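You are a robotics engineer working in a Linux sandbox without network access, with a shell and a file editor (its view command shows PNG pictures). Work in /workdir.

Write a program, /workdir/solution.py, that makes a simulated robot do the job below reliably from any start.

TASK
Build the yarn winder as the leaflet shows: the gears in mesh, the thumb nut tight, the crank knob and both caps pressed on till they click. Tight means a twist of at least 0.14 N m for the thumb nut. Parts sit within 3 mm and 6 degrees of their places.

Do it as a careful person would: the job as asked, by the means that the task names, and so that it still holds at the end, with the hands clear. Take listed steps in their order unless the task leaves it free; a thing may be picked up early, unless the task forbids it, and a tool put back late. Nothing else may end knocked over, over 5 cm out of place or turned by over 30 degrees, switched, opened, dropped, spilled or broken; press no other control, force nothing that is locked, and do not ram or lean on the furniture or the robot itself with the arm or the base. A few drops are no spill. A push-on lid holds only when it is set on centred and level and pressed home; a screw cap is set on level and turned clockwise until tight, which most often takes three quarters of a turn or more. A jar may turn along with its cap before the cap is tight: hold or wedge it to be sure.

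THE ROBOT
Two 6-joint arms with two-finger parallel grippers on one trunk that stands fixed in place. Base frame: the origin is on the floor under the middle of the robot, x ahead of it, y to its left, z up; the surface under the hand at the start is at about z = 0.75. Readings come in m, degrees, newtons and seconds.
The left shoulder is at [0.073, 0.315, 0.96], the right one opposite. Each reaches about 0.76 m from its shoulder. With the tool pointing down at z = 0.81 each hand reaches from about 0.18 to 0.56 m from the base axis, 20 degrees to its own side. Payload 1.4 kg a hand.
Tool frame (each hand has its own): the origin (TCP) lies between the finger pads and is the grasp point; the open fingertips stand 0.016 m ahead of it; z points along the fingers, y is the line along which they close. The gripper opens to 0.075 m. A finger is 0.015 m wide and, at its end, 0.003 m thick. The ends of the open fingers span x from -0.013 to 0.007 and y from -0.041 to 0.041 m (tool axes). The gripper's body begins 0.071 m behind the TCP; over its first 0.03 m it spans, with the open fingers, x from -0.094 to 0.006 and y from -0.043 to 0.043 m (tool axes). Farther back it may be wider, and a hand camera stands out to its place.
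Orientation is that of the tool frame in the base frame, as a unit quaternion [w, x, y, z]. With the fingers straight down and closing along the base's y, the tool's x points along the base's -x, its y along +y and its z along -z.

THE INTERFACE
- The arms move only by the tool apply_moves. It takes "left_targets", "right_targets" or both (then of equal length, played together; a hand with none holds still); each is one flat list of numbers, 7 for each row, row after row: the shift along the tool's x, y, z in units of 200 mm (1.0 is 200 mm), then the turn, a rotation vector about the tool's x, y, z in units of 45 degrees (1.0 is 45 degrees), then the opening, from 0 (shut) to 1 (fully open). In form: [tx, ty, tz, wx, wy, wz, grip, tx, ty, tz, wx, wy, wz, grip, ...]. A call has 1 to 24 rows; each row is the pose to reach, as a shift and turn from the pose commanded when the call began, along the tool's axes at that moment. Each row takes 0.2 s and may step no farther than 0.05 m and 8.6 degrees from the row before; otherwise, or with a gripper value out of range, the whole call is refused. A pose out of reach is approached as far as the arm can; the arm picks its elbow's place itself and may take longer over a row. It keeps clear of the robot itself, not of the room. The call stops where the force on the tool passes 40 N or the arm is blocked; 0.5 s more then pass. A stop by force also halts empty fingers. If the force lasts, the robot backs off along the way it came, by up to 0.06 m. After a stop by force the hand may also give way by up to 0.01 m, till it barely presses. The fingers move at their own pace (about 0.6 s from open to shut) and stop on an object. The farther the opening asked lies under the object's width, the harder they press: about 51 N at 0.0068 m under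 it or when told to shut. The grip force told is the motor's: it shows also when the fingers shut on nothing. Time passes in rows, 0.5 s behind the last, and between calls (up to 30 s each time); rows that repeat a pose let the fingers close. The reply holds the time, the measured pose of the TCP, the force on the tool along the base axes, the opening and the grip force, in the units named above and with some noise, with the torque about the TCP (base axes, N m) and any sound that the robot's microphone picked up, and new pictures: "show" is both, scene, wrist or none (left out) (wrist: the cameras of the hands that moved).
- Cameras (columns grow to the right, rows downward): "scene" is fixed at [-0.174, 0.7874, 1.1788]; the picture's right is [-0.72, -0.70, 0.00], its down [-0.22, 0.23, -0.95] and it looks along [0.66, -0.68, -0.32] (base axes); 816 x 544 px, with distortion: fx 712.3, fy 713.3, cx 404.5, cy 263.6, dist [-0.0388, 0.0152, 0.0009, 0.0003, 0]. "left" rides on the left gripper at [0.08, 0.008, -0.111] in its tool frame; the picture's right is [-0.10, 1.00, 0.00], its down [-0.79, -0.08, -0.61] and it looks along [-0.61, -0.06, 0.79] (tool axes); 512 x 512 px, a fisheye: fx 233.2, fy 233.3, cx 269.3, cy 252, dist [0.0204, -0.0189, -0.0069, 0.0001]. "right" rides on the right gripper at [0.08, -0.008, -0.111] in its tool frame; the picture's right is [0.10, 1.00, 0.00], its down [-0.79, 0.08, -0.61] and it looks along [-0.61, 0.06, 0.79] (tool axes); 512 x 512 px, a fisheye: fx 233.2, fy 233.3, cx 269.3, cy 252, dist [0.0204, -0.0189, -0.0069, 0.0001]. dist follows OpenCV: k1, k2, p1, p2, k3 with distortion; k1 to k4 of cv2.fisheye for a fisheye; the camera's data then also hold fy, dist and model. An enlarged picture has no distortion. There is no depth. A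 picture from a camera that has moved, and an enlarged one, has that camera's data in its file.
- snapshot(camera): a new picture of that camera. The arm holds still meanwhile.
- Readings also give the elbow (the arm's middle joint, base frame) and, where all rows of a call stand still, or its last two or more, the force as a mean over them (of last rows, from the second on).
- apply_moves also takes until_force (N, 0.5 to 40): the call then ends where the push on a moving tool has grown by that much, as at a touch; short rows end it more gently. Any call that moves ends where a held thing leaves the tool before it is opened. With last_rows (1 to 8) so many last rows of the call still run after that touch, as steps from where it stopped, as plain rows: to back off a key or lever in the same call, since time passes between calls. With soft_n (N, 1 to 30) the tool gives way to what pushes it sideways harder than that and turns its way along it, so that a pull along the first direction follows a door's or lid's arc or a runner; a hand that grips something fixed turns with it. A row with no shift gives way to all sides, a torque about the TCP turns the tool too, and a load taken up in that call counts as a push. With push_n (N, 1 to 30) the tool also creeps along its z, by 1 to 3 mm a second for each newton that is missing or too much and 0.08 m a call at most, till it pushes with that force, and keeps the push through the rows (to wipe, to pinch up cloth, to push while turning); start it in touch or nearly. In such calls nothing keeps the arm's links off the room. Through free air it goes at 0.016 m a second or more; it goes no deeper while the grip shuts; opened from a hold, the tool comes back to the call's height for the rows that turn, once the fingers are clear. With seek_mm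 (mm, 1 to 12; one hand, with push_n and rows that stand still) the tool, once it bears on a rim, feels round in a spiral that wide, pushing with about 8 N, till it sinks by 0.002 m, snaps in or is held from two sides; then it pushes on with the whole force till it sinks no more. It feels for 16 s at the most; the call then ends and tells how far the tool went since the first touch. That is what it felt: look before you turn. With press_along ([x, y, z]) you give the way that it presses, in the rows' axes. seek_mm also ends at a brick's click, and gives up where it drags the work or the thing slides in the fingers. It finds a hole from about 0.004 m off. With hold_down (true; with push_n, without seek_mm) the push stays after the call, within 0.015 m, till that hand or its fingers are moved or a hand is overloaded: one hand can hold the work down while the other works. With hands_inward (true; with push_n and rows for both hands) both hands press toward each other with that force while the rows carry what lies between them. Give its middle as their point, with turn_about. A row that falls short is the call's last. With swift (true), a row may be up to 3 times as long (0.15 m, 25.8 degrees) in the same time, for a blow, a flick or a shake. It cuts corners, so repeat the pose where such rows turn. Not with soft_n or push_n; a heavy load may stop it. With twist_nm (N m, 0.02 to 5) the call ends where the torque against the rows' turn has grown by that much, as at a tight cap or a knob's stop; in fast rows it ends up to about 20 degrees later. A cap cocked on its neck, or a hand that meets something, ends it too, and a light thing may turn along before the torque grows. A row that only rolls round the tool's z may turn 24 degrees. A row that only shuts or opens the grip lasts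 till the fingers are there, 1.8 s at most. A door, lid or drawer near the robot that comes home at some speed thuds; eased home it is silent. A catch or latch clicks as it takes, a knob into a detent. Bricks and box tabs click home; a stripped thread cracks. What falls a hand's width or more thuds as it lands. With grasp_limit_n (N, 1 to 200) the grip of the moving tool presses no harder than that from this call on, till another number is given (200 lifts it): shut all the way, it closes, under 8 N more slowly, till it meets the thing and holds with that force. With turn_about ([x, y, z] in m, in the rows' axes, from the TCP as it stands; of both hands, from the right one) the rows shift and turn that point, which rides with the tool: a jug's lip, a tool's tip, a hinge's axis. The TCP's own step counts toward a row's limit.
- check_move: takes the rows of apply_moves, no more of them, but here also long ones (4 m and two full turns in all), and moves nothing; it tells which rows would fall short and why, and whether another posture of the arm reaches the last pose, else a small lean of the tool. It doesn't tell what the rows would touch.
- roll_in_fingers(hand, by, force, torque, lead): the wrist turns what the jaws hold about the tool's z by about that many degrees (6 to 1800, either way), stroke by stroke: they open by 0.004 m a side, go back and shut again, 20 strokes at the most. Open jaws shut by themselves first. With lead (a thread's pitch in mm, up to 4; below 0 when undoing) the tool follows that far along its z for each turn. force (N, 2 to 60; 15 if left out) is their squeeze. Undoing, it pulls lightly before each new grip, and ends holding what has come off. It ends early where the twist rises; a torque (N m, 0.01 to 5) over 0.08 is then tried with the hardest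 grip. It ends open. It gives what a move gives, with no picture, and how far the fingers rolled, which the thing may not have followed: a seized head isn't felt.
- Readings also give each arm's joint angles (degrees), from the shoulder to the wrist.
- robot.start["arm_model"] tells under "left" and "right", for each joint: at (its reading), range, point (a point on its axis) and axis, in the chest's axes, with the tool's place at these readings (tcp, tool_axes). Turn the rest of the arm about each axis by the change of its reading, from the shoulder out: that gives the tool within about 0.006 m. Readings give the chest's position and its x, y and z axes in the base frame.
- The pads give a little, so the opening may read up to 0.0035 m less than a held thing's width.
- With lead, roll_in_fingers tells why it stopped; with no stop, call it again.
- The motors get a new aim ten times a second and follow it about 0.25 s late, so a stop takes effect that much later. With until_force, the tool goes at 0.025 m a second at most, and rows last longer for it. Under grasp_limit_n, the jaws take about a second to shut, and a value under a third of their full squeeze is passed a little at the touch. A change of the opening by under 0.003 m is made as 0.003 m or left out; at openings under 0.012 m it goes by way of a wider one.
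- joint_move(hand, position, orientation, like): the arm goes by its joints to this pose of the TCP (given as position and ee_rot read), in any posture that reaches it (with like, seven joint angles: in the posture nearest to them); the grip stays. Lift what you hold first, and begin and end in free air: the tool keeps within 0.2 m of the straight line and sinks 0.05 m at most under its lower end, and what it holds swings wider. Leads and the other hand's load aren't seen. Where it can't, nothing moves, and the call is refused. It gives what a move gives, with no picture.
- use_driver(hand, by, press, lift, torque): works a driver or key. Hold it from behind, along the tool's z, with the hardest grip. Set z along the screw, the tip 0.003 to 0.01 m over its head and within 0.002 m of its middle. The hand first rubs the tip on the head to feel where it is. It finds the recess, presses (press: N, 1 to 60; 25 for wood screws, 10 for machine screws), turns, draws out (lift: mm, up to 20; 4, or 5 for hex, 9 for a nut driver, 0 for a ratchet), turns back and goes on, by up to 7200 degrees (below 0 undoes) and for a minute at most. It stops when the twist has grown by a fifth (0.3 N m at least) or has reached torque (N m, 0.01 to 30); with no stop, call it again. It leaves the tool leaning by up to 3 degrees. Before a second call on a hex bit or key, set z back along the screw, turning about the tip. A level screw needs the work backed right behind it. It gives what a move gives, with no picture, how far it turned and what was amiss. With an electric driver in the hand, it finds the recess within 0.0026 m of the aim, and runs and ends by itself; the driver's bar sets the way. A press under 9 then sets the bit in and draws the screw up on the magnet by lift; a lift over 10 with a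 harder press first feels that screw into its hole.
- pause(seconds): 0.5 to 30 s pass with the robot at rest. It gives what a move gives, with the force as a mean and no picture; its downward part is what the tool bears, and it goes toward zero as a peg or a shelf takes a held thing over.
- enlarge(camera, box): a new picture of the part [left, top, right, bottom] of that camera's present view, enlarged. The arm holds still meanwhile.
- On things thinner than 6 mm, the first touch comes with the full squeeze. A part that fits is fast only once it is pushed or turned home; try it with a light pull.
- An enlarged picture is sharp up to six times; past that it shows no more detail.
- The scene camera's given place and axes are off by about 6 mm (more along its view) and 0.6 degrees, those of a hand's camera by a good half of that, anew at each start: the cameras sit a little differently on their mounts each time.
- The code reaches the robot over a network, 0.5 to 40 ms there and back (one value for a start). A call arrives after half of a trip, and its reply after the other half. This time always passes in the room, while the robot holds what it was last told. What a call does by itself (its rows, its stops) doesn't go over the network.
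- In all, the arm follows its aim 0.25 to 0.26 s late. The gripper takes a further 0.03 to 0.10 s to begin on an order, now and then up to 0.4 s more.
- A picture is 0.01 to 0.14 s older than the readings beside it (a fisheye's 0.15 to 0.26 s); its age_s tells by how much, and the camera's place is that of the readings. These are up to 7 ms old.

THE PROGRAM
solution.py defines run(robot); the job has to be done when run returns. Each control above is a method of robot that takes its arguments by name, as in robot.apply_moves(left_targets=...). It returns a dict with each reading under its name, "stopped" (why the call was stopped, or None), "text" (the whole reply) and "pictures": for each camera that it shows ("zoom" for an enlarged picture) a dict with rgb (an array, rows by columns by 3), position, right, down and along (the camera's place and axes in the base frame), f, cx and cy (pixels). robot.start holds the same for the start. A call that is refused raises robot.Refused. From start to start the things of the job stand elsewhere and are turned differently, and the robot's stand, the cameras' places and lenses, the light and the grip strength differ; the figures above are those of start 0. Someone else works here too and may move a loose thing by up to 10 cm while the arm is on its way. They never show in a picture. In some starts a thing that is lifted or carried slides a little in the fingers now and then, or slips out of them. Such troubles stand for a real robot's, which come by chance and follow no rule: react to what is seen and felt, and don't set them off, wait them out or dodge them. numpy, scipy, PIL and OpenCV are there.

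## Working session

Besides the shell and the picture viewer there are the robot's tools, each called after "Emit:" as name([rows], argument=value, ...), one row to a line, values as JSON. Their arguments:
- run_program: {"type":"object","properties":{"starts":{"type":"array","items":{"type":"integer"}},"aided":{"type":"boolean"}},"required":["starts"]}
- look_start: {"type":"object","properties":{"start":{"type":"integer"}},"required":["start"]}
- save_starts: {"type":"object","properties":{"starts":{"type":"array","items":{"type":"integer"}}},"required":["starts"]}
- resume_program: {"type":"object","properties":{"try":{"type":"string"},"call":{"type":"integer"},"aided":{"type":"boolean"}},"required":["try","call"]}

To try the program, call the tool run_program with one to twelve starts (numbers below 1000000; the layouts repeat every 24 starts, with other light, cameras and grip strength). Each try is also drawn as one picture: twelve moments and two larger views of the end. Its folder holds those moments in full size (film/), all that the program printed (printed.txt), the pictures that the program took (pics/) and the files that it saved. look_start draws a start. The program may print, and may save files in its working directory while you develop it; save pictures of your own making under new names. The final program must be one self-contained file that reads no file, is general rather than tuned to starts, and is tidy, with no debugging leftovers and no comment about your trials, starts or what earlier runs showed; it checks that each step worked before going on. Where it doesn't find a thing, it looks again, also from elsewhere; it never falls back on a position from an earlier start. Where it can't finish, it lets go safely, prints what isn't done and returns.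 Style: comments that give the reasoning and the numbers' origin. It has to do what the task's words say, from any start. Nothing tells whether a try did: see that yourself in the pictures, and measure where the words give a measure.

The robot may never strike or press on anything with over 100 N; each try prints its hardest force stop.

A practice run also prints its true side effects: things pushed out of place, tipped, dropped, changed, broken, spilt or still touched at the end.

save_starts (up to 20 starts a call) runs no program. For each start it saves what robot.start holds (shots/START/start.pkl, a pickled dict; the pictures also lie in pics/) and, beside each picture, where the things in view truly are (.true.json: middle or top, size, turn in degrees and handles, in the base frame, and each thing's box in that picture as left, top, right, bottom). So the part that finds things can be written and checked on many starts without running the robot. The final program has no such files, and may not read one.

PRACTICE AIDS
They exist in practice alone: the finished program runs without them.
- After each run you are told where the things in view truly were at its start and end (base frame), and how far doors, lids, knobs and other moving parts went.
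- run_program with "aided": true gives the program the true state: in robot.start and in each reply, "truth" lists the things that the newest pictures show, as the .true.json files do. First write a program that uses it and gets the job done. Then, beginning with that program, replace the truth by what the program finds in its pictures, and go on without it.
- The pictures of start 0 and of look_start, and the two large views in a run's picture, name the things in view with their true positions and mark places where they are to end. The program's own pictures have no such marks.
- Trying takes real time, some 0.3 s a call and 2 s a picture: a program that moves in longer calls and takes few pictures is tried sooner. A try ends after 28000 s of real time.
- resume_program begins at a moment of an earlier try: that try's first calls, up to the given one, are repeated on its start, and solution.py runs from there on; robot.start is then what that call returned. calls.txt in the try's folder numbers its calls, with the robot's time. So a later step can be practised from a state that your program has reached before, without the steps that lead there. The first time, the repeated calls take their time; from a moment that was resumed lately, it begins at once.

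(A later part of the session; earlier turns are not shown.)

```bash
cd /workdir && cat src/h_plan.py src/i_bench.py
```

```text
# ---------------------------------------------------------------- choosing how to hold a part

JAW_ROOM = 8 * MM   # how much wider than a part the fingers open around it
HOVER = 35 * MM     # how far above a grasp the hand stops to look
SLANT = .6          # the cost of letting a part go while it leans by 10 degrees
REGRASP = 2.5       # the cost of setting a part down and taking it again, as much as one cramped pose


def pose_costs(arm, tools, opening, obstacles, rise):
    """How awkward each pose of the tool is; infinite if it is out of reach or touches something.
    The pose that lies higher by rise has to be in reach as well."""
    costs = np.full(tools.shape[:-2], np.inf)
    chain, flat, tools = arm.cal.chain, costs.reshape(-1), tools.reshape(-1, 4, 4)
    index = np.flatnonzero((tools[:, 2, 2] < .3) & (abs(tools[:, 2, 1]) < .72) & (chain.slack(chain.solve(tools)) > -12 * DEG))
    if len(index):
        angles, slack = arm.cal.solve(tools[index])
        slack = np.minimum(slack, arm.cal.solve(shifted(tools[index], rise * EZ))[1])
        index, angles, slack = (a[slack > 1 * DEG] for a in (index, angles, slack))
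    if len(index):
        gaps = clearances(arm.balls(angles, opening), obstacles)
        cost = (2 * (1 - slack / (14 * DEG)).clip(0) ** 2 + 2 * ((1 - gaps / (8 * MM)).clip(0) ** 2).sum(1)
                + 2 * (1 + tools[index, 2, 2]) + 2 * abs(tools[index, 2, 1]) + .1 * (angles[:, 4:] ** 2).sum(1))
        flat[index] = np.where(gaps.min(1) > .3 * MM, cost, np.inf)
    return costs


class Stop:
    """A pose in which a part may rest, with the cost of every hold there by arm, grip, lean and heading.
    The part may be set down turned about its axis by each of its spins, for which tolls tells the extra
    cost, and leaning by each of the slants."""

    def __init__(self, part, T, arms, obstacles, tolls=0., rise=HOVER, slants=(0,)):
        self.part, self.pose, self.obstacles, self.rise, self.slants = part, T, obstacles, rise, slants
        self.tolls = tolls + 0 * part.spins
        self.to_go = 0.  # the cost of the rest of the way from here
        self.costs = np.array([[pose_costs(arm, T @ holds, width + JAW_ROOM, obstacles, rise)
                                for holds, width in zip(part.holds, part.widths)] for arm in arms])

    def putting(self):
        """For every hold, the cost of setting the part down here and going on from there."""
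        costs = np.min([np.roll(self.costs, -k, 3) + toll for k, toll in enumerate(self.tolls)], 0)
        costs = np.pad(costs, ((0, 0), (0, 0), (2, 2), (0, 0)), constant_values=np.inf)
        return np.min([np.roll(costs, k, 2)[:, :, 2:-2] + SLANT * abs(k) for k in self.slants], 0) + self.to_go

    def offer(self, arm):
        """The cost of setting the part down here by the hold that an arm really has, and its pose for that."""
        slants = np.array(self.slants)[:, None]
        tipped = pose(p=PAD) @ pose(about(EY, slants * 10 * DEG)) @ pose(p=-PAD)
        upright = self.pose @ spin(self.part.spins)
        poses = upright @ inv(arm.hold) @ tipped @ arm.hold
        lift = apply(upright, self.part.bulk.hull)[..., 2].min(-1) - apply(poses, self.part.bulk.hull)[..., 2].min(-1)
        poses = shifted(poses, lift[..., None] * EZ)
        costs = pose_costs(arm, poses @ inv(arm.hold), arm.width + JAW_ROOM, self.obstacles, self.rise)
        costs += self.tolls + SLANT * abs(slants)
        return costs.min(), poses.reshape(-1, 4, 4)[costs.argmin()]


def own_costs(part):
    """For every hold, the cost of being shallow, and of the hand coming close to the part but at its pads."""
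    costs = []
    for holds, width, shy in zip(part.holds, part.widths, part.shy):
        balls = placed_balls(holds.reshape(-1, 4, 4), hand_balls(width + JAW_ROOM))
        gaps = clearances(balls, [(part.bulk, pose())])[:, 1].reshape(holds.shape[:2])
        costs.append(np.where(gaps > .7 * MM, 3 * (1 - gaps / (3.5 * MM)).clip(0) ** 2 + 1.5 * (shy > 0), np.inf))
    return np.array(costs)


def free_spots(part, fixtures, obstacles):
    """A few roomy, level spots across the near side of the table. The table surely reaches from one
    board to the other, so they lie within the outline round all the fixtures."""
    points = grid((.2, .6), (-.55, .55), .01, 0).reshape(-1, 3)
    outline = cv2.convexHull(np.float32([apply(f.pose, f.bulk.corners[0])[:, :2] for f in fixtures]).reshape(-1, 2))
    points[:, 2] = ground(points, fixtures)
    even = np.ptp(ground(points[:, None] + circle(part.shape.radius + 4 * MM, 0, 16), fixtures), axis=1) == 0
    points = points[even & [cv2.pointPolygonTest(outline, (x, y), True) > .01 for x, y, _ in points]]
    room = np.min([shape.distance(apply(inv(T), points + 8 * MM * EZ)) for shape, T in obstacles if shape is not BOARD_BULK], 0)
    room -= part.shape.radius
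    points, room = points[room > 8 * MM], room[room > 8 * MM]
    worth = np.minimum(room, .05) - .4 * norm(points[:, :2] - np.array([(.38, y) for y in (.26, .1, 0, -.1, -.26)])[:, None])
    return points[np.unique(worth.argmax(1))] if len(points) else []


def spare_stops(part, arms, fixtures, obstacles):
    """Every way to set a part down on a free spot. On its side it may roll, which costs extra."""
    return [Stop(part, resting(part, turn, spot), arms, obstacles, .7 * (turn[2, 2] < .5), slants=part.slants)
            for spot in free_spots(part, fixtures, obstacles) for turn in part.rests]


def route(part, start, seat, find_spares):
    """The cost of the whole way to the seat for every first hold, and the stops that may be used."""
    own, stops = own_costs(part), [seat]
    holding = own + seat.putting()
    if (start.costs + holding).min() > 2 * REGRASP:
        stops += find_spares()
        for _ in range(3):
            for stop in stops[1:]:
                stop.to_go = REGRASP + (stop.costs + holding).min()
            holding = own + np.min([stop.putting() for stop in stops], 0)
    return start.costs + holding, stops
# ---------------------------------------------------------------- knowing what is on the table

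SURVEY = [  # for the left hand: x, y, z, heading, lean, sideways lean
    (.42, .42, .98, 15, 10, 0), (.48, .30, .97, 0, 25, 0), (.36, .24, .97, -10, 0, 20), (.36, .16, .97, -70, 10, 0),
    (.45, .06, .97, -30, 15, 0), (.40, .10, .97, 20, 15, 0), (.44, .16, .96, -20, 35, -15), (.33, .10, .97, -35, 5, 0),
    (.29, .33, .97, 10, 0, 0)]
PARK = (.28, .47, 1., 30, 5, 0)
GAZE = np.array([.03, 0, .18])  # a point in the tool's frame that the camera sees well, clear of the fingers
SEARCH_ORDER = TALL, LOW, LARGE, MEDIUM, SMALL, CONE, PLATE, NUT, AXLE_CAP, CONE_CAP, KNOB  # plainest first


def station(arm, x, y, z, heading, lean, side):
    return pose(tool_axes(arm.side * heading * DEG, lean * DEG, arm.side * side * DEG), (x, arm.side * y, z))


def cube(middle, half):
    return middle + half * np.r_[np.eye(3), -np.eye(3)]


def level(T):
    """The pose turned upright by the least turn."""
    return pose(turn_onto(T[:3, 2], EZ) @ T[:3, :3], T[:3, 3])


class Bench:
    """The arms, and what their cameras have shown of the table."""

    def __init__(self, robot):
        self.robot = robot
        self.arms = [Arm(robot, name) for name in ('left', 'right')]
        self.fixtures, self.furniture = [], [(PLATFORM, pose())]
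        self.places = {}   # where each loose part lies
        self.mounted = {}  # the parts that are home, in the base's frame
        self.tours = 0

    @property
    def base(self):
        return self.fixtures[0]

    def obstacles(self, without=None):
        placed = {**self.places, **{part: self.base.pose @ T for part, T in self.mounted.items()}}
        return ([(fixture.bulk, fixture.pose) for fixture in self.fixtures] + self.furniture
                + [(part.bulk, T) for part, T in placed.items() if part is not without])

    def blinds(self, without=None):
        """What may hide a part from a camera. The boards lie too low for that."""
        held = [(arm.part.bulk, arm.held) for arm in self.arms if arm.part not in (None, without)]
        return held + [(shape, T) for shape, T in self.obstacles(without) if shape is not BOARD_BULK]

    def assembly(self):
        """A model of the base with all that is on it."""
        def others(part):
            return [(other.bulk, T) for other, T in self.mounted.items() if other is not part]
        return Model(BASE, 'wood', others(None), [(part.shape, T, part.colour, others(part)) for part, T in self.mounted.items()])

    def seat(self, part):
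        """Where a part belongs, in the base's frame."""
        at, height = SEATS[part][:2]
        T, mate = pose(p=np.r_[at, height] * MM), self.mounted.get(MATES.get(part))
        if part is KNOB:
            return mate @ T
        if part is PLATE:
            return T @ spin(yaw_of(mate))
        if mate is not None:  # gears in mesh: a tooth of one faces a gap of the other
            toward = np.arctan2(*(T - mate)[1::-1, 3])
            return T @ spin(toward + np.pi + ((toward - yaw_of(mate)) / MATES[part].pitch - .5) * part.pitch)
        return T

    def park(self, arm):
        if norm((arm.tool - station(arm, *PARK))[:3, 3]) > .03:
            arm.travel(station(arm, *PARK), self.obstacles())
        if arm.astray:
            arm.rejoin()

    def move(self, arm, goal):
        """Bring a hand to a pose in free air, with the other one parked."""
        self.park(self.arms[arm.side > 0])
        arm.travel(backed_off(goal, 10 * MM), self.obstacles())
        arm.descend(goal, 10 * MM)

    def tour(self):
        """For each arm, wide pictures of the table from all its stations, which differ from tour to tour."""
        views, change = [], np.multiply((-.01, .03, .01, 12, -4, 0), (0, 1, -1)[self.tours % 3])
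        self.tours += 1
        for arm in self.arms:
            self.park(arm)
        for arm in self.arms:
            arm.grip, own, mounts = 0, [], []
            for where in SURVEY:
                arm.descend(station(arm, *where + change), 10 * MM, step=.035)
                own.append(arm.snapshot())
                mounts.append(untwist(inv(arm.read) @ own[-1].told))
            arm.grip = .4
            arm.follow([station(arm, *PARK)], .035, rest=3)
            if not self.fixtures:
                arm.cal.mount = arm.cal.eye = twist(np.mean(mounts, 0))
                arm.white = np.median([unit(table_colour(view)) for view in own], 0)
            for view in own:
                view.white = arm.white
            views.append(own)
        return views

    def visit(self, spot, count):
        """Bring a hand to that many poses from which its camera sees the spot, each from another side."""
        turns = tool_axes(np.arange(-105, 106, 15)[:, None] * DEG, np.arange(-20, 46, 13) * DEG).reshape(-1, 3, 3)
        tools, obstacles, options = pose(turns, spot - turns @ GAZE), self.obstacles(), []
        for arm in self.arms:
            eyes = (tools @ arm.cal.eye)[:, :3, 3]
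            hidden = sum(shape.crossed(apply(inv(T), eyes), apply(inv(T), spot))[0] for shape, T in obstacles)
            costs = pose_costs(arm, tools, 0, obstacles, 10 * MM) + 3 * hidden
            options.append((np.sort(costs)[:30].clip(0, 20).mean() + 2 * norm(arm.tool[:3, 3] - spot), arm, eyes - spot, costs))
        _, arm, rays, costs = min(options, key=lambda option: option[0])
        arm.grip = 0
        for _ in range(count if costs.min() < np.inf else 0):
            best = costs.argmin()
            self.move(arm, tools[best])
            yield arm
            costs += 5 * ramp(angle_between(rays, rays[best]), 45 * DEG, 0)

    def close_ups(self, spot, part):
        middle = np.r_[spot[:2], TABLE + 6 * MM + part.height / 2]
        field = np.r_[cube(middle, part.shape.radius + 8 * MM), cube(spot, part.shape.radius + 8 * MM)[[0, 1, 3, 4]]]
        return [arm.enlarge(field) for arm in self.visit(middle, 3)]

    def look_around(self, current):
        """Find the fixtures and every part that is not home yet; the current one may be on its peg.
        The first look also calibrates the arms."""
        left, right = self.tour()
        views, again = left + right, bool(self.fixtures)
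        if again:
            self.find_fixtures_again(views)
        else:
            fixtures, share = calibrate(self.arms, (left, right))
            say('calibrated', share)  #DBG
            if share < .87 - .05 * self.tours:  # about 0.9 unless something was moved meanwhile
                raise Trouble('the pictures of the table do not agree')
            for arm in self.arms:
                arm.measure_eye()
            self.fixtures = fixtures
        holder = find_holder(views, self.fixtures[2])
        self.furniture = [(PLATFORM, pose()), (LEAFLET, find_leaflet(views)), (HOLDER_BULK, holder)]
        self.places = {part: holder @ T for part, T in HOLDER_SLOTS.items() if part not in self.mounted}
        plan = Plan(views, self.fixtures, self.blinds())
        seated = self.inspect(current, self.seat(current)) if again else None
        if seated is not None:
            self.places[current] = self.base.pose @ seated
        for part in SEARCH_ORDER:
            if part not in self.mounted and (part is not current or seated is None):
                self.find(part, plan.spots(part, [thing for thing in self.blinds(part) if thing[0] is not BASE_BULK]))

    def find_fixtures_again(self, views):
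        for fixture, side in zip(self.fixtures, (0, 1, -1)):
            model = Model(BOARD, 'wood') if side else self.assembly()
            old = spin(yaw_of(fixture.pose), (*fixture.pose[:2, 3], TABLE))
            new = find_slab(views, 'board' if side else 'beech', fixture.bulk, side)[0]
            new = new @ spin(np.pi * (new[:3, 0] @ old[:3, 0] < 0))
            fits = [model.fit(T, views, within((5, 5, .01), (.001, .001, 2))) for T in (old, new)]
            say(' fixture', [(mm(inv(old) @ T)[[0, 1, 5]], round(q, 2)) for T, q in fits])  #DBG
            fixture.pose = max(fits, key=lambda found: found[1])[0]

    def find(self, part, spots=()):
        """Look closely where a part is expected, then at the spots, until one place shows it well."""
        T, share, others = self.places.get(part), 0, self.blinds(part)
        for spot in ([] if T is None else [None]) + list(spots):
            if share > .6:
                break
            expected, spot = spot is None, apply(T, part.shape.middle) if spot is None else spot
            views = self.close_ups(spot, part)
            if views and expected:
                T = part.model.fit(T, views, within(1.5, 1.5), others)[0]
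                share = agreement_each(part.model, T, views, others)
            if views and share <= .6:
                T, share = max((T, share), recognise(part, spot, views, self.fixtures, others), key=lambda found: found[1])
        say('found', part.name, share, judge(self, part, T))  #DBG
        self.places.pop(part, None)
        if share > .35:
            self.places[part] = settled(part, T, self.fixtures)

    def sight_base(self, arm, spot):
        """Measure the base around a spot given in its frame, and return the two pictures. The arm's error
        differs from pose to pose by some millimetres, so only what is seen from one pose fits together."""
        spot, below = apply(self.base.pose, [spot, (*spot[:2], DECK * MM)])
        views = [arm.enlarge(cube(spot, .035)), arm.enlarge(cube(below, .1))]
        prior = shifted(level(self.base.pose), (TABLE - self.base.pose[2, 3]) * EZ)
        others = [(part.bulk, T) for part, T in self.places.items()] + [(arm.part.bulk, arm.held) for arm in self.arms if arm.part]
        T, share = self.assembly().fit(prior, views, within((3, 3, 1.5), (.15, .15, 1)), others, pose(p=below))
        say(' base', (apply(T @ inv(self.base.pose), spot) - spot) * 1e3, rotvec(T[:3, :3] @ prior[:3, :3].T) / DEG, share); shot(views[0], BASE, T)  #DBG
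        if share < .45:
            raise Trouble('the base is not where it was')
        self.base.pose = T
        return views

    def inspect(self, part, T):
        """Measure a part that should be on its peg near T. Returns its pose in the base's frame, or None."""
        views, frames = [], []
        for arm in self.visit(apply(self.base.pose @ T, part.shape.middle), 2):
            views.append(self.sight_base(arm, apply(T, part.shape.middle))[int(part.shape.radius > .035)])
            frames.append(self.base.pose)
        for view, frame in zip(views, frames):
            view.pose = self.base.pose @ inv(frame) @ view.pose
        others, fits = self.blinds(part), []
        for lift in (0, 5 * MM, 10 * MM):
            start = self.base.pose @ pose(T[:3, :3], self.seat(part)[:3, 3] + lift * EZ)
            fits.append(fit_spin(part, start, views, within((.6, .6, 2), (1, 1, max(1, part.pitch / DEG / 5))), others))
        seen, share = max(fits, key=lambda found: found[1])
        say(' inspected', part.name, mm(inv(self.base.pose @ self.seat(part)) @ seen), [round(f[1], 2) for f in fits]); shot(views[0], part.shape, seen)  #DBG
        return inv(self.base.pose) @ seen if share > .4 else None
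```

```bash
cd /workdir && cat src/c1_shape.py src/c2_view.py
```

```text
# ---------------------------------------------------------------- solid models
# Models are written in millimetres and kept in metres.

def circle(r, z, n=48, at=(0, 0), phase=0):
    a = phase * DEG + np.arange(n) * 2 * np.pi / n
    return np.c_[at[0] + r * np.cos(a), at[1] + r * np.sin(a), np.full(n, float(z))]


def rectangle(a, b, z, at=(0, 0), corner=0):
    arc = np.linspace(0, 1, 7 if corner else 1)
    return np.array([(at[0] + sx * (a / 2 - corner) + corner * np.cos(t),
                      at[1] + sy * (b / 2 - corner) + corner * np.sin(t), z)
                     for k, (sx, sy) in enumerate([(1, 1), (-1, 1), (-1, -1), (1, -1)])
                     for t in (k + arc) * np.pi / 2])


class Shape:
    """A solid made of convex pieces, with sample points along every edge that a camera may see."""

    def __init__(self, step=None):
        self.step, self.rows, self.pieces, self.corners = step, [], [], []

    def edge(self, a, b, n1, n2, crease, tag):
        count = max(1, round(norm(b - a) / self.step))
        for s in (np.arange(count) + .5) / count:
            self.rows.append(np.r_[(a + (b - a) * s) * MM, unit(b - a), n1, n2, crease, tag])

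    def loft(self, rings, tag=0, creases=True):
        """Add the solid between rings of points that run anticlockwise and follow one another upward."""
        n = len(rings[0])
        up = unit(np.cross(rings[0][1] - rings[0][0], rings[0][2] - rings[0][1]))
        normals = [np.tile(-up, (n, 1))]
        for a, b in zip(rings, rings[1:]):
            sides = unit(np.cross(np.roll(a, -1, 0) - b, np.roll(b, -1, 0) - a))
            normals.append(sides)
            faces = np.r_[sides[::max(1, n // 16)], [up, -up]]
            self.corners.append(np.r_[a, b] * MM)
            self.pieces.append(np.c_[faces, (self.corners[-1] @ faces.T).max(0)])
        normals.append(np.tile(up, (n, 1)))
        for j, i in itertools.product(range(len(rings) if self.step else 0), range(n)):
            here, above, beside = normals[j][i], normals[j + 1][i], normals[j][i - 1]
            self.edge(rings[j][i], rings[j][(i + 1) % n], here, above, creases and here @ above < .6, tag)
            if j:
                self.edge(rings[j - 1][i], rings[j][i], here, beside, creases and here @ beside < .6, tag)
        return self

    def lathe(self, profile, n=48, at=(0, 0), phase=0, **options):
        return self.loft([circle(r, z, n, at, phase) for r, z in profile], **options)

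    def box(self, a, b, low, high, at=(0, 0), corner=0, **options):
        return self.loft([rectangle(a, b, z, at, corner) for z in (low, high)], **options)

    def hole(self, ring, facing=EZ, tag=0):
        """Add the rim of a hole in a face."""
        for a, b in zip(ring, np.roll(ring, -1, 0)):
            self.edge(a, b, facing, facing, True, tag)
        return self

    def done(self):
        rows = np.array(self.rows).reshape(-1, 14)
        self.points, self.along, self.n1, self.n2 = np.split(rows[:, :12], 4, axis=1)
        self.crease, self.tag = rows[:, 12] > 0, rows[:, 13].astype(int)
        self.planes = np.vstack(self.pieces).astype(np.float32)
        self.first = np.cumsum([0] + [len(p) for p in self.pieces[:-1]])
        self.hull = np.vstack(self.corners)
        self.low, self.high = self.hull.min(0), self.hull.max(0)
        self.middle = (self.low + self.high) / 2
        self.radius = norm(self.hull - self.middle).max()
        del self.rows
        return self

    def distance(self, X):
        """Distance of points from the solid, below zero inside; near corners it comes out short."""
        beyond = X.astype(np.float32) @ self.planes[:, :3].T - self.planes[:, 3]
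        return np.maximum.reduceat(beyond, self.first, axis=1).min(1)

    def crossed(self, X, eye, grow=-.15 * MM):
        """Whether the line of sight meets the solid before each point, and whether behind it."""
        closing = (eye - X).astype(np.float32) @ self.planes[:, :3].T
        room = self.planes[:, 3] + np.float32(grow) - X.astype(np.float32) @ self.planes[:, :3].T
        t = room / np.where(closing == 0, np.float32(1e-9), closing)
        enter = np.maximum.reduceat(np.where(closing < 0, t, -9), self.first, axis=1)
        leave = np.minimum.reduceat(np.where(closing >= 0, t, 9), self.first, axis=1)
        through = enter < leave
        return (through & (leave > 0) & (enter < 1)).any(1), (through & (enter < 0)).any(1)

    def seen(self, eye):
        """The edge samples that show from eye, and which of them are on the outline."""
        front1, front2 = (((eye - self.points) * n).sum(1) > 0 for n in (self.n1, self.n2))
        rim = front1 != front2
        index = np.flatnonzero(rim | (front1 & self.crease))
        hidden, backed = self.crossed(self.points[index], eye)
        return index[~hidden], (rim[index] & ~backed)[~hidden]
# ---------------------------------------------------------------- pictures

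class View:
    """A picture with its lens. told is the camera's pose as reported, pose the calibrated one."""

    def __init__(self, picture):
        self.rgb = picture['rgb']
        self.size = np.array(self.rgb.shape[1::-1])
        self.f = np.array([picture['f'], picture.get('fy', picture['f'])])
        self.centre = np.array([picture['cx'], picture['cy']]) - .5  # pixel middles are whole numbers
        self.fisheye = picture['dist'] if picture.get('model') == 'fisheye' else None
        axes = np.array([picture['right'], picture['down'], picture['along']]).T
        self.told = self.pose = rigid(pose(axes, picture['position']))
        self.own = []  # (shape, pose in the camera) of what rides with the camera
        self.prepare()

    def prepare(self):
        r, g, b = np.moveaxis(cv2.GaussianBlur(self.rgb.astype(np.float32), (0, 0), .7), 2, 0)
        self.colour = np.dstack([(r + g + b) / 3, 2 * (r - g), 2 * (b - g)])
        self.fields = {}

    def bent(self, angle):
        k, a2 = self.fisheye, angle ** 2
        return 1 + a2 * (k[0] + a2 * (k[1] + a2 * (k[2] + a2 * k[3])))

    def pixel(self, X):
        """Pixels of points given in the camera's frame."""
        if self.fisheye is None:
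            return X[..., :2] / np.maximum(X[..., 2:], 1e-4) * self.f + self.centre
        angle = np.minimum(np.arctan2(norm(X[..., :2]), X[..., 2]), 1.25)
        return unit(X[..., :2]) * (angle * self.bent(angle))[..., None] * self.f + self.centre

    def inside(self, u, margin=2):
        ok = ((u > margin) & (u < self.size - 1 - margin)).all(-1)
        # The fisheye's picture is a disc; it darkens from about 245 pixels out.
        return ok if self.fisheye is None else ok & (norm(u - self.centre) < 245 - margin)

    def sample(self, image, u):
        grid = u.reshape(len(u), -1, 2).astype(np.float32)
        values = cv2.remap(image, grid, None, cv2.INTER_LINEAR, borderMode=cv2.BORDER_REPLICATE)
        return values.reshape(u.shape[:-1] + image.shape[2:])

    def hidden(self, X, others, grow=.6 * MM):
        """Which points (camera frame) lie behind the own hand or other things (shape, true pose)."""
        hidden = np.zeros(len(X), bool)
        rays, to_camera = unit(X), inv(self.pose)
        for shape, T in self.own + [(shape, to_camera @ T) for shape, T in others]:
            middle = apply(T, shape.middle)
            near = ~hidden & (norm(np.cross(rays, middle)) < shape.radius + grow)
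            if near.any():
                back = inv(T)
                hidden[near] = shape.crossed(apply(back, X[near]), back[:3, 3], grow)[0]
        return hidden

    def profiles(self, image, u, normal, steps):
        """The image along each normal, averaged over three pixels sideways."""
        line = u[:, None] + steps[:, None] * normal[:, None]
        side = (normal[:, ::-1] * [1, -1])[:, None]
        return sum(self.sample(image, line + k * side) for k in (-1, 0, 1)) / 3

    def find_edges(self, u, normal, reach, grey=1.):
        """Offset (pixels) and contrast of the likeliest colour edge along each normal."""
        step = max(.5, reach / 12)
        steps = np.arange(-round(reach / step) - 2, round(reach / step) + 3) * step
        colour = self.profiles(self.colour, u, normal, steps)
        colour *= np.float32([grey, 1, 1]) / (colour[..., 0].mean(1) + 12)[:, None, None]
        slope = norm(colour[:, 2:] - colour[:, :-2])
        before, here, after = slope[:, :-2], slope[:, 1:-1], slope[:, 2:]
        score = ((here >= after) & (here > before)) * np.sqrt(here) * np.exp(-.8 * (steps[2:-2] / reach) ** 2)
        best = np.arange(len(u)), score.argmax(1)
        a, b, c = before[best], here[best], after[best]
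        offset = steps[2:-2][best[1]] + step * np.clip(.5 * (a - c) / np.minimum(a - 2 * b + c, -1e-9), -1, 1)
        return offset, b * (score[best] > 0)

    def find_outline(self, u, normal, reach, field):
        """The same for an outline: where the thing's own colour (field) falls off going outward.
        Shading and shadows make stronger edges nearby that would mislead a plain search."""
        step = max(.5, reach / 12)
        steps = np.arange(-round(reach / step) - 2, round(reach / step) + 3) * step
        like = self.profiles(field, u, normal, steps)
        fall = (like[:, :-4] - like[:, 4:]).clip(0)
        best = np.arange(len(u)), (fall * np.exp(-.5 * (steps[2:-2] / reach) ** 2)).argmax(1)
        offset = steps[2:-2][best[1]]
        finer, contrast = self.find_edges(u + offset[:, None] * normal, normal, max(1., step), grey=.3)
        return offset + finer * (contrast > 0), fall[best]


class Edges:
    """The edges of a model that show in a picture: their pixels u and outward normals."""

    def __init__(self, view, shape, T, others=()):
        local = inv(view.pose) @ T
        index, outline = shape.seen(inv(local)[:3, 3])
        X = apply(local, shape.points[index])
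        u = view.pixel(X)
        lens = np.stack([view.pixel(X + 1e-5 * axis) - u for axis in np.eye(3)], -1) / 1e-5
        along = turned_by(lens, shape.along[index] @ local[:3, :3].T)
        keep = view.inside(u) & (X[:, 2] > .01) & (norm(along) > .2 * view.f[0] / norm(X))
        keep[keep] = ~view.hidden(X[keep], others)
        self.index, self.outline, X, self.u, lens, along = (a[keep] for a in (index, outline, X, u, lens, along))
        self.view, self.shape, self.own = view, shape, self.outline & (shape.tag[self.index] == 0)
        self.normal = unit(along)[:, ::-1] * [1, -1]
        outward = turned_by(lens, (shape.n1 + shape.n2)[self.index] @ local[:3, :3].T)
        self.normal[(self.normal * outward).sum(1) < 0] *= -1
        # Pixels along the normal for a small twist of the camera, and for one of the thing.
        push = np.einsum('ni,nij->nj', self.normal, lens)
        self.by_camera = -np.c_[push, np.cross(X, push)]
        push = push @ local[:3, :3]
        self.by_thing = np.c_[push, np.cross(shape.points[self.index], push)]
        self.scale = norm(push)  # pixels per metre

    def rate(self, poses, colour, gap, most):
        """How well these edges suit the picture at each of many poses, and how many were tried. The
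        picture is probed gap metres to both sides: the colours should differ, the inner be the thing's."""
        view = self.view
        pick = np.flatnonzero(self.outline | (np.arange(len(self.u)) % 2 == 0))
        pick = pick[np.linspace(0, len(pick) - 1, min(most, len(pick))).astype(int)]
        u = view.pixel(apply((inv(view.pose) @ poses).astype(np.float32), np.float32(self.shape.points[self.index[pick]])))
        step = self.normal[pick] * np.maximum(1, gap * self.scale[pick, None])
        (inner, like), (outer, unlike) = ((view.sample(view.colour, v), view.sample(likeness(view, colour), v)) for v in (u - step, u + step))
        contrast = ramp(norm(inner - outer) / (inner[..., 0] + outer[..., 0] + 24), .01, .07)
        return (np.where(self.own[pick], like - unlike + .3 * like, 0) + .6 * contrast).sum(1), len(pick)


class Match(Edges):
    """A model's edges, each matched with an edge of the picture within reach (m)."""

    def __init__(self, view, shape, T, reach, others=(), field=None):
        super().__init__(view, shape, T, others)
        self.offset = self.contrast = self.weight = self.expected = np.zeros(len(self.u))
        self.spread = 1.
        if len(self.u):
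            self.search(view, reach, field)

    def search(self, view, reach, field):
        pixels, own = float(np.clip(reach * np.median(self.scale), 2, 60)), self.own
        self.offset, self.contrast = view.find_edges(self.u, self.normal, pixels)
        if field is not None and own.any():
            offset, fall = view.find_outline(self.u[own], self.normal[own], pixels, field)
            # Against a ground of the same colour only the plain edge is left.
            plain = (fall < .12) & (reach < 2.6 * MM)
            self.offset[own] = np.where(plain, self.offset[own], offset)
            self.contrast[own] = np.where(plain, self.contrast[own], fall * .3)
        # Inner edges only count once the outline has brought the model close.
        usable = self.outline.copy() if reach > 2.6 * MM else ~self.crowded()
        self.expected = usable * np.where(self.outline, 1, .5)
        self.spread = max(.3, pixels / 5)
        self.weight = (self.expected * (self.contrast > .015) * np.minimum(self.contrast / .1, 1)
                       / (1 + (self.offset / self.spread) ** 2) ** 2)

    def crowded(self):
        """Edges with a parallel one under 3.5 pixels away: in the picture the two blur into one."""
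        u, normal = self.u.astype(np.float32), self.normal.astype(np.float32)
        side = normal[:, ::-1] * np.float32([1, -1])
        across = abs(normal @ u.T - (normal * u).sum(1)[:, None])
        along = abs(side @ u.T - (side * u).sum(1)[:, None])
        near = along < (3 + .6 * self.shape.step * MM * self.scale)[:, None]
        return (near & (across > .7) & (across < 3.5) & (across > along / 2) & (abs(normal @ normal.T) > .8)).any(1)

    def equations(self, J):
        """Normal equations of the robust least squares step. Neighbouring samples share their
        errors, so one sample counts as if it were good to four times the search's spread."""
        weight = self.weight / (4 * self.spread) ** 2
        return J.T @ (J * weight[:, None]), J.T @ (weight * self.offset)


class Model:
    """Shapes that move as one. Each member is (shape, its pose in the model, colour, what hides it
    within the model)."""

    def __init__(self, shape, colour, blinds=(), members=()):
        self.members, self.middle = [(shape, pose(), colour, blinds), *members], shape.middle

    def shown(self, T, views, others):
        """Each member in each view: view, shape, its pose in the model, colour, what may hide it."""
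        return [(view, shape, local, colour, [*others, *((bulk, T @ S) for bulk, S in blinds)])
                for view in views for shape, local, colour, blinds in self.members]

    def narrow_down(self, T, views, spread, others=(), frame=None):
        """Try many poses around T, then ever closer around the best of them. spread tells how far T
        may be off: three shifts and three turns, in the given frame or about the model's middle.
        Returns the best pose and its rating, about 1.5 if it suits well."""
        frame = T @ pose(p=self.middle) if frame is None else frame
        edges = [(Edges(view, shape, T @ local, blinds), local, colour)
                 for view, shape, local, colour, blinds in self.shown(T, views, others)]
        edges = [entry for entry in edges if len(entry[0].u) > 8]
        if not edges:
            return T, 0.
        random, best = np.random.default_rng(0), np.zeros((12, 6))
        for scale in (1.1, .5, .25, .12):
            draws = np.r_[best, np.repeat(best, 40, 0) + scale * random.standard_normal((480, 6))]
            poses = frame @ twist(draws * spread) @ inv(frame) @ T
            gap = np.clip(.6 * scale * max(spread[:3]), .3 * MM, 4 * MM)
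            totals, tried = zip(*(found.rate(poses @ local, colour, gap, max(50, 200 // len(edges)))
                                  for found, local, colour in edges))
            rating = sum(totals) / (sum(tried) + 10)
            order = np.argsort(.008 * (draws ** 2).sum(1) - rating)[:12]
            best = draws[order]
        return rigid(poses[order[0]]), rating[order[0]]

    def refine(self, T, views, spread, others=(), frame=None, prior=None):
        """Pull a pose that is nearly right onto the edges in the views, by least squares."""
        prior = T if prior is None else prior
        frame = prior @ pose(p=self.middle) if frame is None else frame
        link, stiffness = inv(prior) @ frame, spread ** -2
        for reach in np.array([1.5, 1.5, 1, 1, .7]) * MM:
            H, b = np.diag(stiffness), -stiffness * untwist(inv(frame) @ T @ link)
            for view, shape, local, colour, blinds in self.shown(T, views, others):
                match = Match(view, shape, T @ local, reach, blinds, likeness(view, colour))
                dH, db = match.equations(match.by_thing @ adjoint(inv(local) @ link))
                H, b = H + dH, b + db
            T = rigid(T @ link @ twist(np.linalg.solve(H, b)) @ inv(link))
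        return T

    def agreement(self, T, views, others=()):
        """The share of the visible edges that lie on an edge in the pictures."""
        found, expected = 0, 3
        for view, shape, local, _, blinds in self.shown(T, views, others):
            match = Match(view, shape, T @ local, 1 * MM, blinds)
            close = np.exp(-.5 * (match.offset / np.maximum(.7, .25 * MM * match.scale)) ** 2)
            found += (match.expected * close * ramp(match.contrast, .012, .04)).sum()
            expected += match.expected.sum()
        return found / expected

    def fit(self, T, views, spread, others=(), frame=None):
        """The pose near T that suits the views best, and its agreement with them. Wood grain offers
        edges everywhere, so they only count where the colours are right too."""
        close, rating = self.narrow_down(T, views, spread, others, frame)
        T = self.refine(close, views, spread, others, frame, T)
        return T, self.agreement(T, views, others) * float(ramp(rating, .25, .6))


def within(shift, turn):
    """A spread from millimetres and degrees, each one number or three."""
    return np.r_[np.ones(3) * shift * MM, np.ones(3) * turn * DEG]
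```

```bash
cd /workdir && cat src/d_models.py; cat dev/hooks.py dev/p1.py dev/go.sh dev/build.py
```

```text
# ---------------------------------------------------------------- the hand, the base and the parts
# Sizes were measured by fitting these models to enlarged pictures from several sides.

GRIP_MAX = 75 * MM
FINGER = np.array([  # sections in the tool's frame: z, front x, back x, inner y, outer y
    (-58, -95, 7.5, 3, 25), (-48, -94.6, 7.5, 3, 23.3), (-42, -63.9, 7.5, 2.6, 20.1),
    (-30, -45.6, 7.5, 2.2, 15), (-15, -30.2, 7.6, 1, 8.5), (-4, -19.9, 7.4, .2, 6.2),
    (6, -11.4, 7.5, 0, 4.45), (15, -3.9, 7.4, .15, 2.85), (16.1, -3.4, 4.9, .65, 2.6)])
PALM = Shape().box(104, 100, -83, -57, (-43, 0)).lathe([(30, -200), (30, -83)], 16, (-40, 0)).done()
PAD = np.array([1.5, 0, 11]) * MM  # the middle of a fingertip's pad


def fingers(opening, step=None):
    shape = Shape(step)
    for side in (1, -1):
        shape.loft([rectangle(back - front, outer - inner, z, ((back + front) / 2, side * (outer + inner + opening / MM) / 2))
                    for z, front, back, inner, outer in FINGER], creases=False)
    return shape.done()


def beads(a, b, r):
    """A row of balls (x, y, z, radius) from a to b."""
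    count = int(norm(np.subtract(b, a)) / max(4, r)) + 2
    return np.c_[np.linspace(a, b, count), np.full(count, r)] * MM


def finger_balls():
    rows = []
    for z in (14.8, 11, 7, 3, -2, -8, -15, -23, -32, -42, -50):
        front, back, inner, outer = (np.interp(z, FINGER[:, 0], column) for column in FINGER.T[1:])
        r = (outer - inner) / 2
        rows.append(beads((front + r - 1, inner + r, z), (back - r, inner + r, z), r))
    return np.vstack(rows)


FINGER_BALLS = finger_balls()
BODY_BALLS = np.vstack(  # rails, motor, camera stalk and camera, each with 3 mm to spare
    [beads((x, -41, z), (x, 41, z), 12) for x in (-86, -65, -43, -21, 0) for z in (-66, -76)]
    + [beads((-42, 0, -100), (-42, 0, -170), 34), beads((0, 0, -112), (65, 0, -112), 10),
       beads((78, -8, -111), (78, 8, -111), 21)])


def hand_balls(opening):
    return np.vstack([FINGER_BALLS * [1, side, 1, 1] + [0, side * opening / 2, 0, 0] for side in (1, -1)] + [BODY_BALLS])


FLOOR = TABLE - 1 * MM  # the wood's rounded edges make the models stand this much too high
DECK = 20                                                   # top of the base over the table
THREADED, SHORT, SPINDLE = (-88.1, 0), (-17.3, 0), (23.3, 0)  # the axles, from the base's middle
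INNER_SLOT, CORNER_SLOT = (92.3, 0), (127.3, 25.1)
WASHER = DECK + 3.5                                         # the gears run on washers


def base_shape(fine):
    # The wood's edges are rounded, which makes the outline look a little thinner than the board.
    shape = Shape(3.1 if fine else None).box(290, 109.7, .9, DECK - .9, corner=16 * fine, creases=False)
    for at, steps in ((THREADED, [(5, 26), (4, 36.3)]), (SHORT, [(4, 30.1)]), (SPINDLE, [(3, 133.4)])):
        low = DECK
        for r, top in [(9, 3.5)] + steps:
            shape.lathe([(r, low), (r, DECK + top)], 24 if fine else 8, at, tag=1)
            low = DECK + top
    if fine:
        shape.step = 1.5
        for at in (INNER_SLOT, CORNER_SLOT):
            shape.hole(rectangle(7, 12.5, DECK, at), tag=1)
    return shape.done()


BASE, BASE_BULK = base_shape(True), base_shape(False)
BOARD = Shape(6).box(199.6, 249.4, 1.5, 6.5, creases=False).done()
BOARD_BULK = Shape().box(200, 250, 0, 7).done()


def gear(count, root, step):
    """A toothed disc. The teeth's ends are roof-shaped, so that they slide past one another."""
    shape = Shape(step).lathe([(root, 0), (root, 10)], 2 * count, creases=count > 12)
    tooth = np.array([(-.3, -1.85), (2.2, -1.85), (5.1, -.6), (5.1, .6), (2.2, 1.85), (-.3, 1.85)])
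    for turn in about(EZ, np.arange(count) * 2 * np.pi / count):
        shape.loft([np.c_[tooth * [1, width] + [root, 0], [z] * 6] @ turn.T
                    for z, width in ((0, .4), (1.5, 1), (8.5, 1), (10, .4))], creases=False)
    return shape


def bored(shape, r, *ends, n=24):
    for z in ends:
        shape.hole(circle(r, z, n), EZ if z else -EZ)
    return shape


def stack(*steps):
    """A coarse model from (radius, top) of cylinders that stand on one another."""
    shape, low = Shape(), 0
    for r, top in steps:
        shape.lathe([(r, low), (r, top)], 16)
        low = top
    return shape


def guide(top, step=None):
    """A post on a tenon, with a wire ring on top."""
    shape = Shape(step).box(6, 12, 0, 14, tag=2).box(11.8, 15.9, 14, top, corner=1.2 if step else 0, creases=False)
    if not step:
        return shape.box(3, 19, top, top + 19)
    wire = [(circle(1.5, 0, 8) + [0, 8.1, 0]) @ about(EX, a).T + [0, 0, top + 8.8] for a in np.linspace(-60, 240, 11) * DEG]
    for pair in zip(wire, wire[1:]):
        shape.loft(pair, tag=1, creases=False)
    return shape


LEANS = np.arange(-140, 141, 10) * DEG


class Part:
    """A loose part. Its frame stands at the middle of its foot, z up as in the finished winder.

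    shape is the fine model for the pictures, bulk the coarse one for keeping clear. grips lists
    (height, width, first heading) where the fingers may take it; the other headings follow in steps
    of step. It looks the same after a turn by period (0 if round), and its teeth or flats follow
    one another by pitch. lying is the tilt of its axis when it lies on its side."""

    def __init__(self, name, colour, shape, bulk, grips, step=15, period=0, pitch=0, lying=None):
        self.name, self.colour, self.shape, self.bulk = name, colour, shape.done(), bulk.done()
        self.model, self.height = Model(self.shape, colour), self.shape.high[2]
        self.period, self.pitch = period * DEG, pitch * DEG
        self.spins = np.arange(0, 360, step) * DEG
        # What lies flat on the table may only leave room for the very tips of the fingers.
        grips = np.array([(*grip, shy) for shy in ((0, 2.5) if lying else (0,)) for grip in grips])
        self.widths, self.shy = grips[:, 1] * MM, grips[:, 3] * MM
        # Poses of the tool in the part's frame, by grip, lean and heading.
        self.holds = np.array([pose(tool_axes(first * DEG + self.spins, LEANS[:, None]), height * MM * EZ)
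                               @ pose(p=-PAD - shy * MM * EZ) for height, _, first, shy in grips])
        sides = [about(EZ, heading * DEG) @ about(EY, lying * DEG) @ about(EZ, roll * DEG)
                 for heading in (range(0, 360, 30) if lying else ()) for roll in ((0, 90) if period == 180 else (pitch / 2,))]
        # The ways it may be found, each with a handicap for being unusual, and the ways to set it down.
        self.attitudes = [(np.eye(3), 0), (about(EY, np.pi), .06)] + [(turn, .03) for turn in sides]
        self.rests = [np.eye(3)] * (period != 180) + sides
        # A squat part rights itself when it is let go a few steps of lean off.
        self.slants = np.array([0, 1, -1, 2, -2] if lying and self.height < 15 * MM else [0])
        points = self.shape.points[::len(self.shape.points) // 150]
        self.balls = np.c_[points, np.full(len(points), 2 * MM)]


PIN = (33, 0)
PIN_SHAPE = Shape(1).lathe([(3, 10), (3, 23), (2.2, 24)], 16, PIN, tag=1).done()
HUB = stack((13, 22)).done()
LARGE = Part('large gear', 'red',
             bored(gear(36, 42, 2.5).lathe([(13, 10), (13, 22)], 32), 5.2, 0, 22).lathe([(3, 10), (3, 23), (2.2, 24)], 16, PIN, tag=1),
             stack((47.5, 10), (13, 22)).lathe([(3, 10), (3, 24)], 8, PIN), [(17.5, 26, 0), (19.5, 26, 0)], 15, 360, 10)
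MEDIUM = Part('medium gear', 'yellow', bored(gear(20, 22, 2.5).lathe([(11, 10), (11, 18)], 32), 4.2, 0, 18),
              stack((27.5, 10), (11, 18)), [(16.7, 22, 0), (18.5, 22, 0)], 18, 18, 18)
SMALL = Part('small gear', 'blue',
             bored(gear(12, 12, 1.5).lathe([(11.5, 10), (11.5, 32)], 32).lathe([(9.25, 32), (9.25, 40.4), (7.9, 42)], 6), 3.7, 42, n=6),
             stack((17.3, 10), (11.5, 32), (9.3, 42)), [(22, 23, 0), (28, 23, 0)], 15, 60, 30, 98)
NUT = Part('thumb nut', 'black', bored(Shape(1.5).lathe([(9, 0), (9, 3)], 32).lathe([(14, 3), (14, 14)], 12), 4.3, 0, 14),
           stack((9, 3), (14, 14)), [(8.5, 27, 15), (10.5, 27, 15)], 30, 30, 30, 90)
AXLE_CAP = Part('axle cap', 'black', bored(Shape(1).lathe([(9.05, 0), (9.05, 11.5), (5.6, 13)], 48), 4.3, 0),
                stack((9, 13)), [(4.5, 18, 0), (8, 18, 0)], lying=90)
KNOB = Part('crank knob', 'beech', bored(Shape(1).lathe([(8, 0), (8, 14), (9.3, 22), (10.05, 29), (9.95, 37), (6, 43)], 48), 3.3, 0),
            stack((8, 14), (10, 43)), [(32, 20, 0), (22, 18.8, 0), (9, 16, 0)], lying=86)
PLATE = Part('yarn plate', 'white', bored(Shape(2).lathe([(43, 0), (45.05, 2), (45.05, 4)], 96).lathe([(13.9, 4), (13.9, 16)], 6), 9.6, 0, 16, n=6),
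             stack((45, 4), (13.9, 16)), [(11.5, 24, 0), (13.5, 24, 0)], 60, 60, 30)
CONE = Part('winding cone', 'teal', bored(bored(Shape(2).lathe([(21, 0), (15, 85)], 64), 3.3, 85), 15.5, 0, n=48),
            Shape().lathe([(21, 0), (15, 85)], 16), [(35, 37.5, 0), (55, 35, 0), (70, 33, 0)], lying=94)
CONE_CAP = Part('cone cap', 'white', bored(Shape(1).lathe([(14.05, 0), (14.05, 11.3), (9.3, 13)], 48), 3.3, 0),
                stack((14, 13)), [(4.5, 28, 0), (8, 28, 0)], lying=90)
TALL, LOW = (Part(name, 'beech', guide(top, 1.5), guide(top),
                  [(z, width, heading) for z in heights for width, heading in ((16, 0), (12, 90))], 180, 180, lying=90)
             for name, top, heights in (('tall yarn guide', 84.7, (55, 77)), ('short yarn guide', 44.7, (28, 38))))
# In the leaflet's order. Its last step takes both guides; the short one goes first, while there is room.
PARTS = [LARGE, MEDIUM, SMALL, NUT, AXLE_CAP, KNOB, PLATE, CONE, CONE_CAP, LOW, TALL]

# Each part's peg, the height of its seat over the table, and how far above its seat it passes over
# the peg's tip and begins to fit closely (mm). The knob's are counted in the large gear's frame.
SEATS = {LARGE: (THREADED, WASHER, 32.8, 32.8), MEDIUM: (SHORT, WASHER, 26.6, 26.6), SMALL: (SPINDLE, WASHER, 130, 130),
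         NUT: (THREADED, 46, 10.3, 10.3), AXLE_CAP: (SHORT, 42, 8.1, 8.1), KNOB: (PIN, 10, 14, 14),
         PLATE: (SPINDLE, 55.5, 98, 10), CONE: (SPINDLE, 59.5, 94, 80), CONE_CAP: (SPINDLE, 145, 8.5, 8.5),
         TALL: (INNER_SLOT, 8, 12, 12), LOW: (CORNER_SLOT, 8, 12, 12)}
MATES = {MEDIUM: LARGE, SMALL: MEDIUM, KNOB: LARGE, PLATE: SMALL}  # whose turn a part has to suit
CLICKING = AXLE_CAP, KNOB, CONE_CAP

HOLDER = Shape(2).box(89.6, 29.4, 7, 23.3, corner=2, creases=False).done()
HOLDER_BULK = Shape().box(90, 30, 0, 24).done()
HOLDER_AT = pose(p=(.04, .095, 0))  # in the cone board's frame
HOLDER_SLOTS = {TALL: pose(p=(-.03, 0, .011)), LOW: pose(p=(.03, 0, .011))}
PLATFORM = Shape().box(400, 900, 0, 858, (-35, 0)).done()  # the robot's own, from the floor

# The leaflet is an A3 sheet that faces the robot and leans back; its frame lies under the sheet's middle.
SHEET_AT = pose(about(EY, 27 * DEG), (0, 0, .132))
SHEET = Shape(8).box(2, 420, -148.5, 148.5, creases=False).done()
LEAFLET = Shape().loft([rectangle(190, 426, -2, (25, 0)), rectangle(52, 426, 270, (94, 0))]).done()
import sys,pickle,time,os,glob; sys.path.insert(0,'/workdir/dev')
np.set_printoptions(precision=2,suppress=True,linewidth=200)
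class Tap:
    "counts calls, keeps the newest truth"
    def __init__(s,robot): s.r=robot; s.start=robot.start; s.Refused=robot.Refused; s.n=0; s.truth={}; s.keep(robot.start); s.t0=time.time(); s.time=0
    def keep(s,r):
        s.time=r.get('time',getattr(s,'time',0))
        t=r.get('truth') or []
        if isinstance(t,dict): t=[x for v in t.values() for x in (v['things'] if isinstance(v,dict) else v if isinstance(v,list) else [])]
        for x in t: s.truth[x['name']]=x
    def __getattr__(s,k):
        f=getattr(s.r,k)
        def g(**kw):
            r=f(**kw); s.n+=1; s.keep(r); return r
        return g
def gauge(job,d):
    "true frame -> my frame"
    A=np.array([f.pose[:2,3] for f in job.fixtures[:3]]); B=np.array([d[k]['centre'][:2] for k in('yarn winder base','gear board','cone board')])
    a=(A-A.mean(0))@[1,1j]; b=(B-B.mean(0))@[1,1j]
    return inv(pose(p=np.r_[B.mean(0),0])@spin(np.angle((b*a.conj()).sum()))@pose(p=-np.r_[A.mean(0),0]))
class Pk(pickle.Pickler):
    def persistent_id(s,o):
        if isinstance(o,Tap): return 'robot'
        if isinstance(o,Part): return o.name
        if isinstance(o,Shape):
            for k,v in globals().items():
                if v is o and k.isupper(): return k
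            for p in PARTS:
                if p.shape is o: return p.name+':shape'
                if p.bulk is o: return p.name+':bulk'
    def reducer_override(s,o):
        if isinstance(o,View): return (_view,({k:v for k,v in o.__dict__.items() if k not in('fields','colour')},))
        if type(o).__name__ in('Job','Bench','Arm','Fixture','Calibration','Chain','Shape') : return (_make,(type(o).__name__,),o.__dict__)
        if o is _view or o is _make: return (_glob,(o.__name__,))
        return NotImplemented
def _view(d):
    v=View.__new__(View); v.__dict__.update(d); v.prepare(); return v
def _make(k): return globals()[k].__new__(globals()[k])
import devglob; devglob.G=globals(); _glob=devglob.glob_
def save(o,fn): Pk(open(fn,'wb')).dump(o)
def load(fn,robot=None):
    u=pickle.Unpickler(open(fn,'rb'))
    def pl(k):
        if k=='robot': return robot
        if k in globals(): return globals()[k]
        n,_,a=k.partition(':'); p=[p for p in PARTS if p.name==n][0]; return getattr(p,a) if a else p
    u.persistent_load=pl; return u.load()
def mm(T): return np.r_[T[:3,3]*1e3,rotvec(T[:3,:3])/DEG]
def checkpoint(job,tag=''): save(job,f'job{job.robot.n}.pkl'); print('[checkpoint',job.robot.n,tag,round(job.robot.time),'s]')
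def resume(robot,fn):
    robot=Tap(robot); job=load('/workdir/runs/'+fn,robot); robot.n=int(fn.split('job')[1][:-4]); return job

PICS=[]
def say(*a): print(*[round(float(x),2) if isinstance(x,(float,np.floating)) else x for x in a])
def said(arm): return ' | '.join(l for l in arm.reply['text'].split('\n') if not l.startswith(('left','right','chest','time')))
def draw(view,items,scale=2,gamma=.7,others=(),im=None,col=None):
    if im is None: im=cv2.resize((255*(view.rgb/255.)**gamma).astype(np.uint8),None,fx=scale,fy=scale,interpolation=cv2.INTER_CUBIC)
    for sh,T in items:
        m=Edges(view,sh,T,others)
        for p,o in zip(m.u,m.outline): cv2.circle(im,tuple(int(x) for x in np.round((p+.5)*scale-.5)),1,col or ((0,255,0) if o else (0,255,255)),-1)
    return im
def shot(view,shape,T):
    im=draw(view,[(shape,T)],1)[::-1,::-1]; PICS.append(cv2.resize(im,(400,400),interpolation=cv2.INTER_AREA))
def finish(cols=4,size=400,last=8):
    from mont import mont
    if PICS:
        mont(PICS[-last:],cols=cols,size=size); os.makedirs('ov',exist_ok=True)
        for k,p in enumerate(PICS): cv2.imwrite(f'ov/{k:03}.jpg',p[...,::-1])
def judge(job,part,T):
    d=getattr(job.robot,'truth',{})
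    if T is None or part.name not in d or 'gear board' not in d or 'cone board' not in d: return ''
    t=d[part.name]; c=apply(gauge(job,d),t['centre']); return f"err {norm(apply(T,part.shape.middle)-c+[0,0,.001])*1e3:.1f} tilt {np.arccos(T[2,2])/DEG:.0f}/{t['tilt']}"
STRICT=False; ATTEMPTS=2
RESUME=os.path.exists('/workdir/dev/resume.txt') and open('/workdir/dev/resume.txt').read().strip()
def run(robot):
    import traceback
    if RESUME: job=resume(robot,RESUME); robot=job.robot
    else: robot=Tap(robot); job=Job(robot)
    out=sys.stdout; sys.stdout=open('log.txt','w',buffering=1); err=''
    try:
        job.build(); job.free_hands()
    except Exception: err=traceback.format_exc()[-500:]; print(err); checkpoint(job,'crash')
    sys.stdout=out; finish()
    print(''.join(l for l in open('log.txt') if l.startswith('While'))[-700:]+err+'END',len(job.mounted),robot.n,round(robot.time),round(time.time()-robot.t0))
#!/bin/bash
# go.sh [RUN/jobN.pkl] : build the dev program, resuming or not
cd /workdir; python3 dev/build.py dev/p1.py >/dev/null
if [ -n "$1" ]; then sed -i "s|^RESUME=.*|RESUME='$1'; STRICT=${2:-True}|" solution.py; else sed -i "s|^RESUME=.*|RESUME=None|" solution.py; fi; grep '^RESUME' solution.py
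import glob,sys
def source(): return '\n\n'.join(open(f).read() for f in sorted(glob.glob('/workdir/src/*.py')))
if __name__=='__main__':
    s=source()
    if len(sys.argv)>1 and sys.argv[1]!='final': s+='\n\nexec(open("/workdir/dev/hooks.py").read())\n'+open(sys.argv[1]).read()
    else: s=''.join(l for l in s.splitlines(True) if not l.rstrip().endswith('#DBG'))
    open('/workdir/solution.py','w').write(s); print(len(s.splitlines()),'lines')
```

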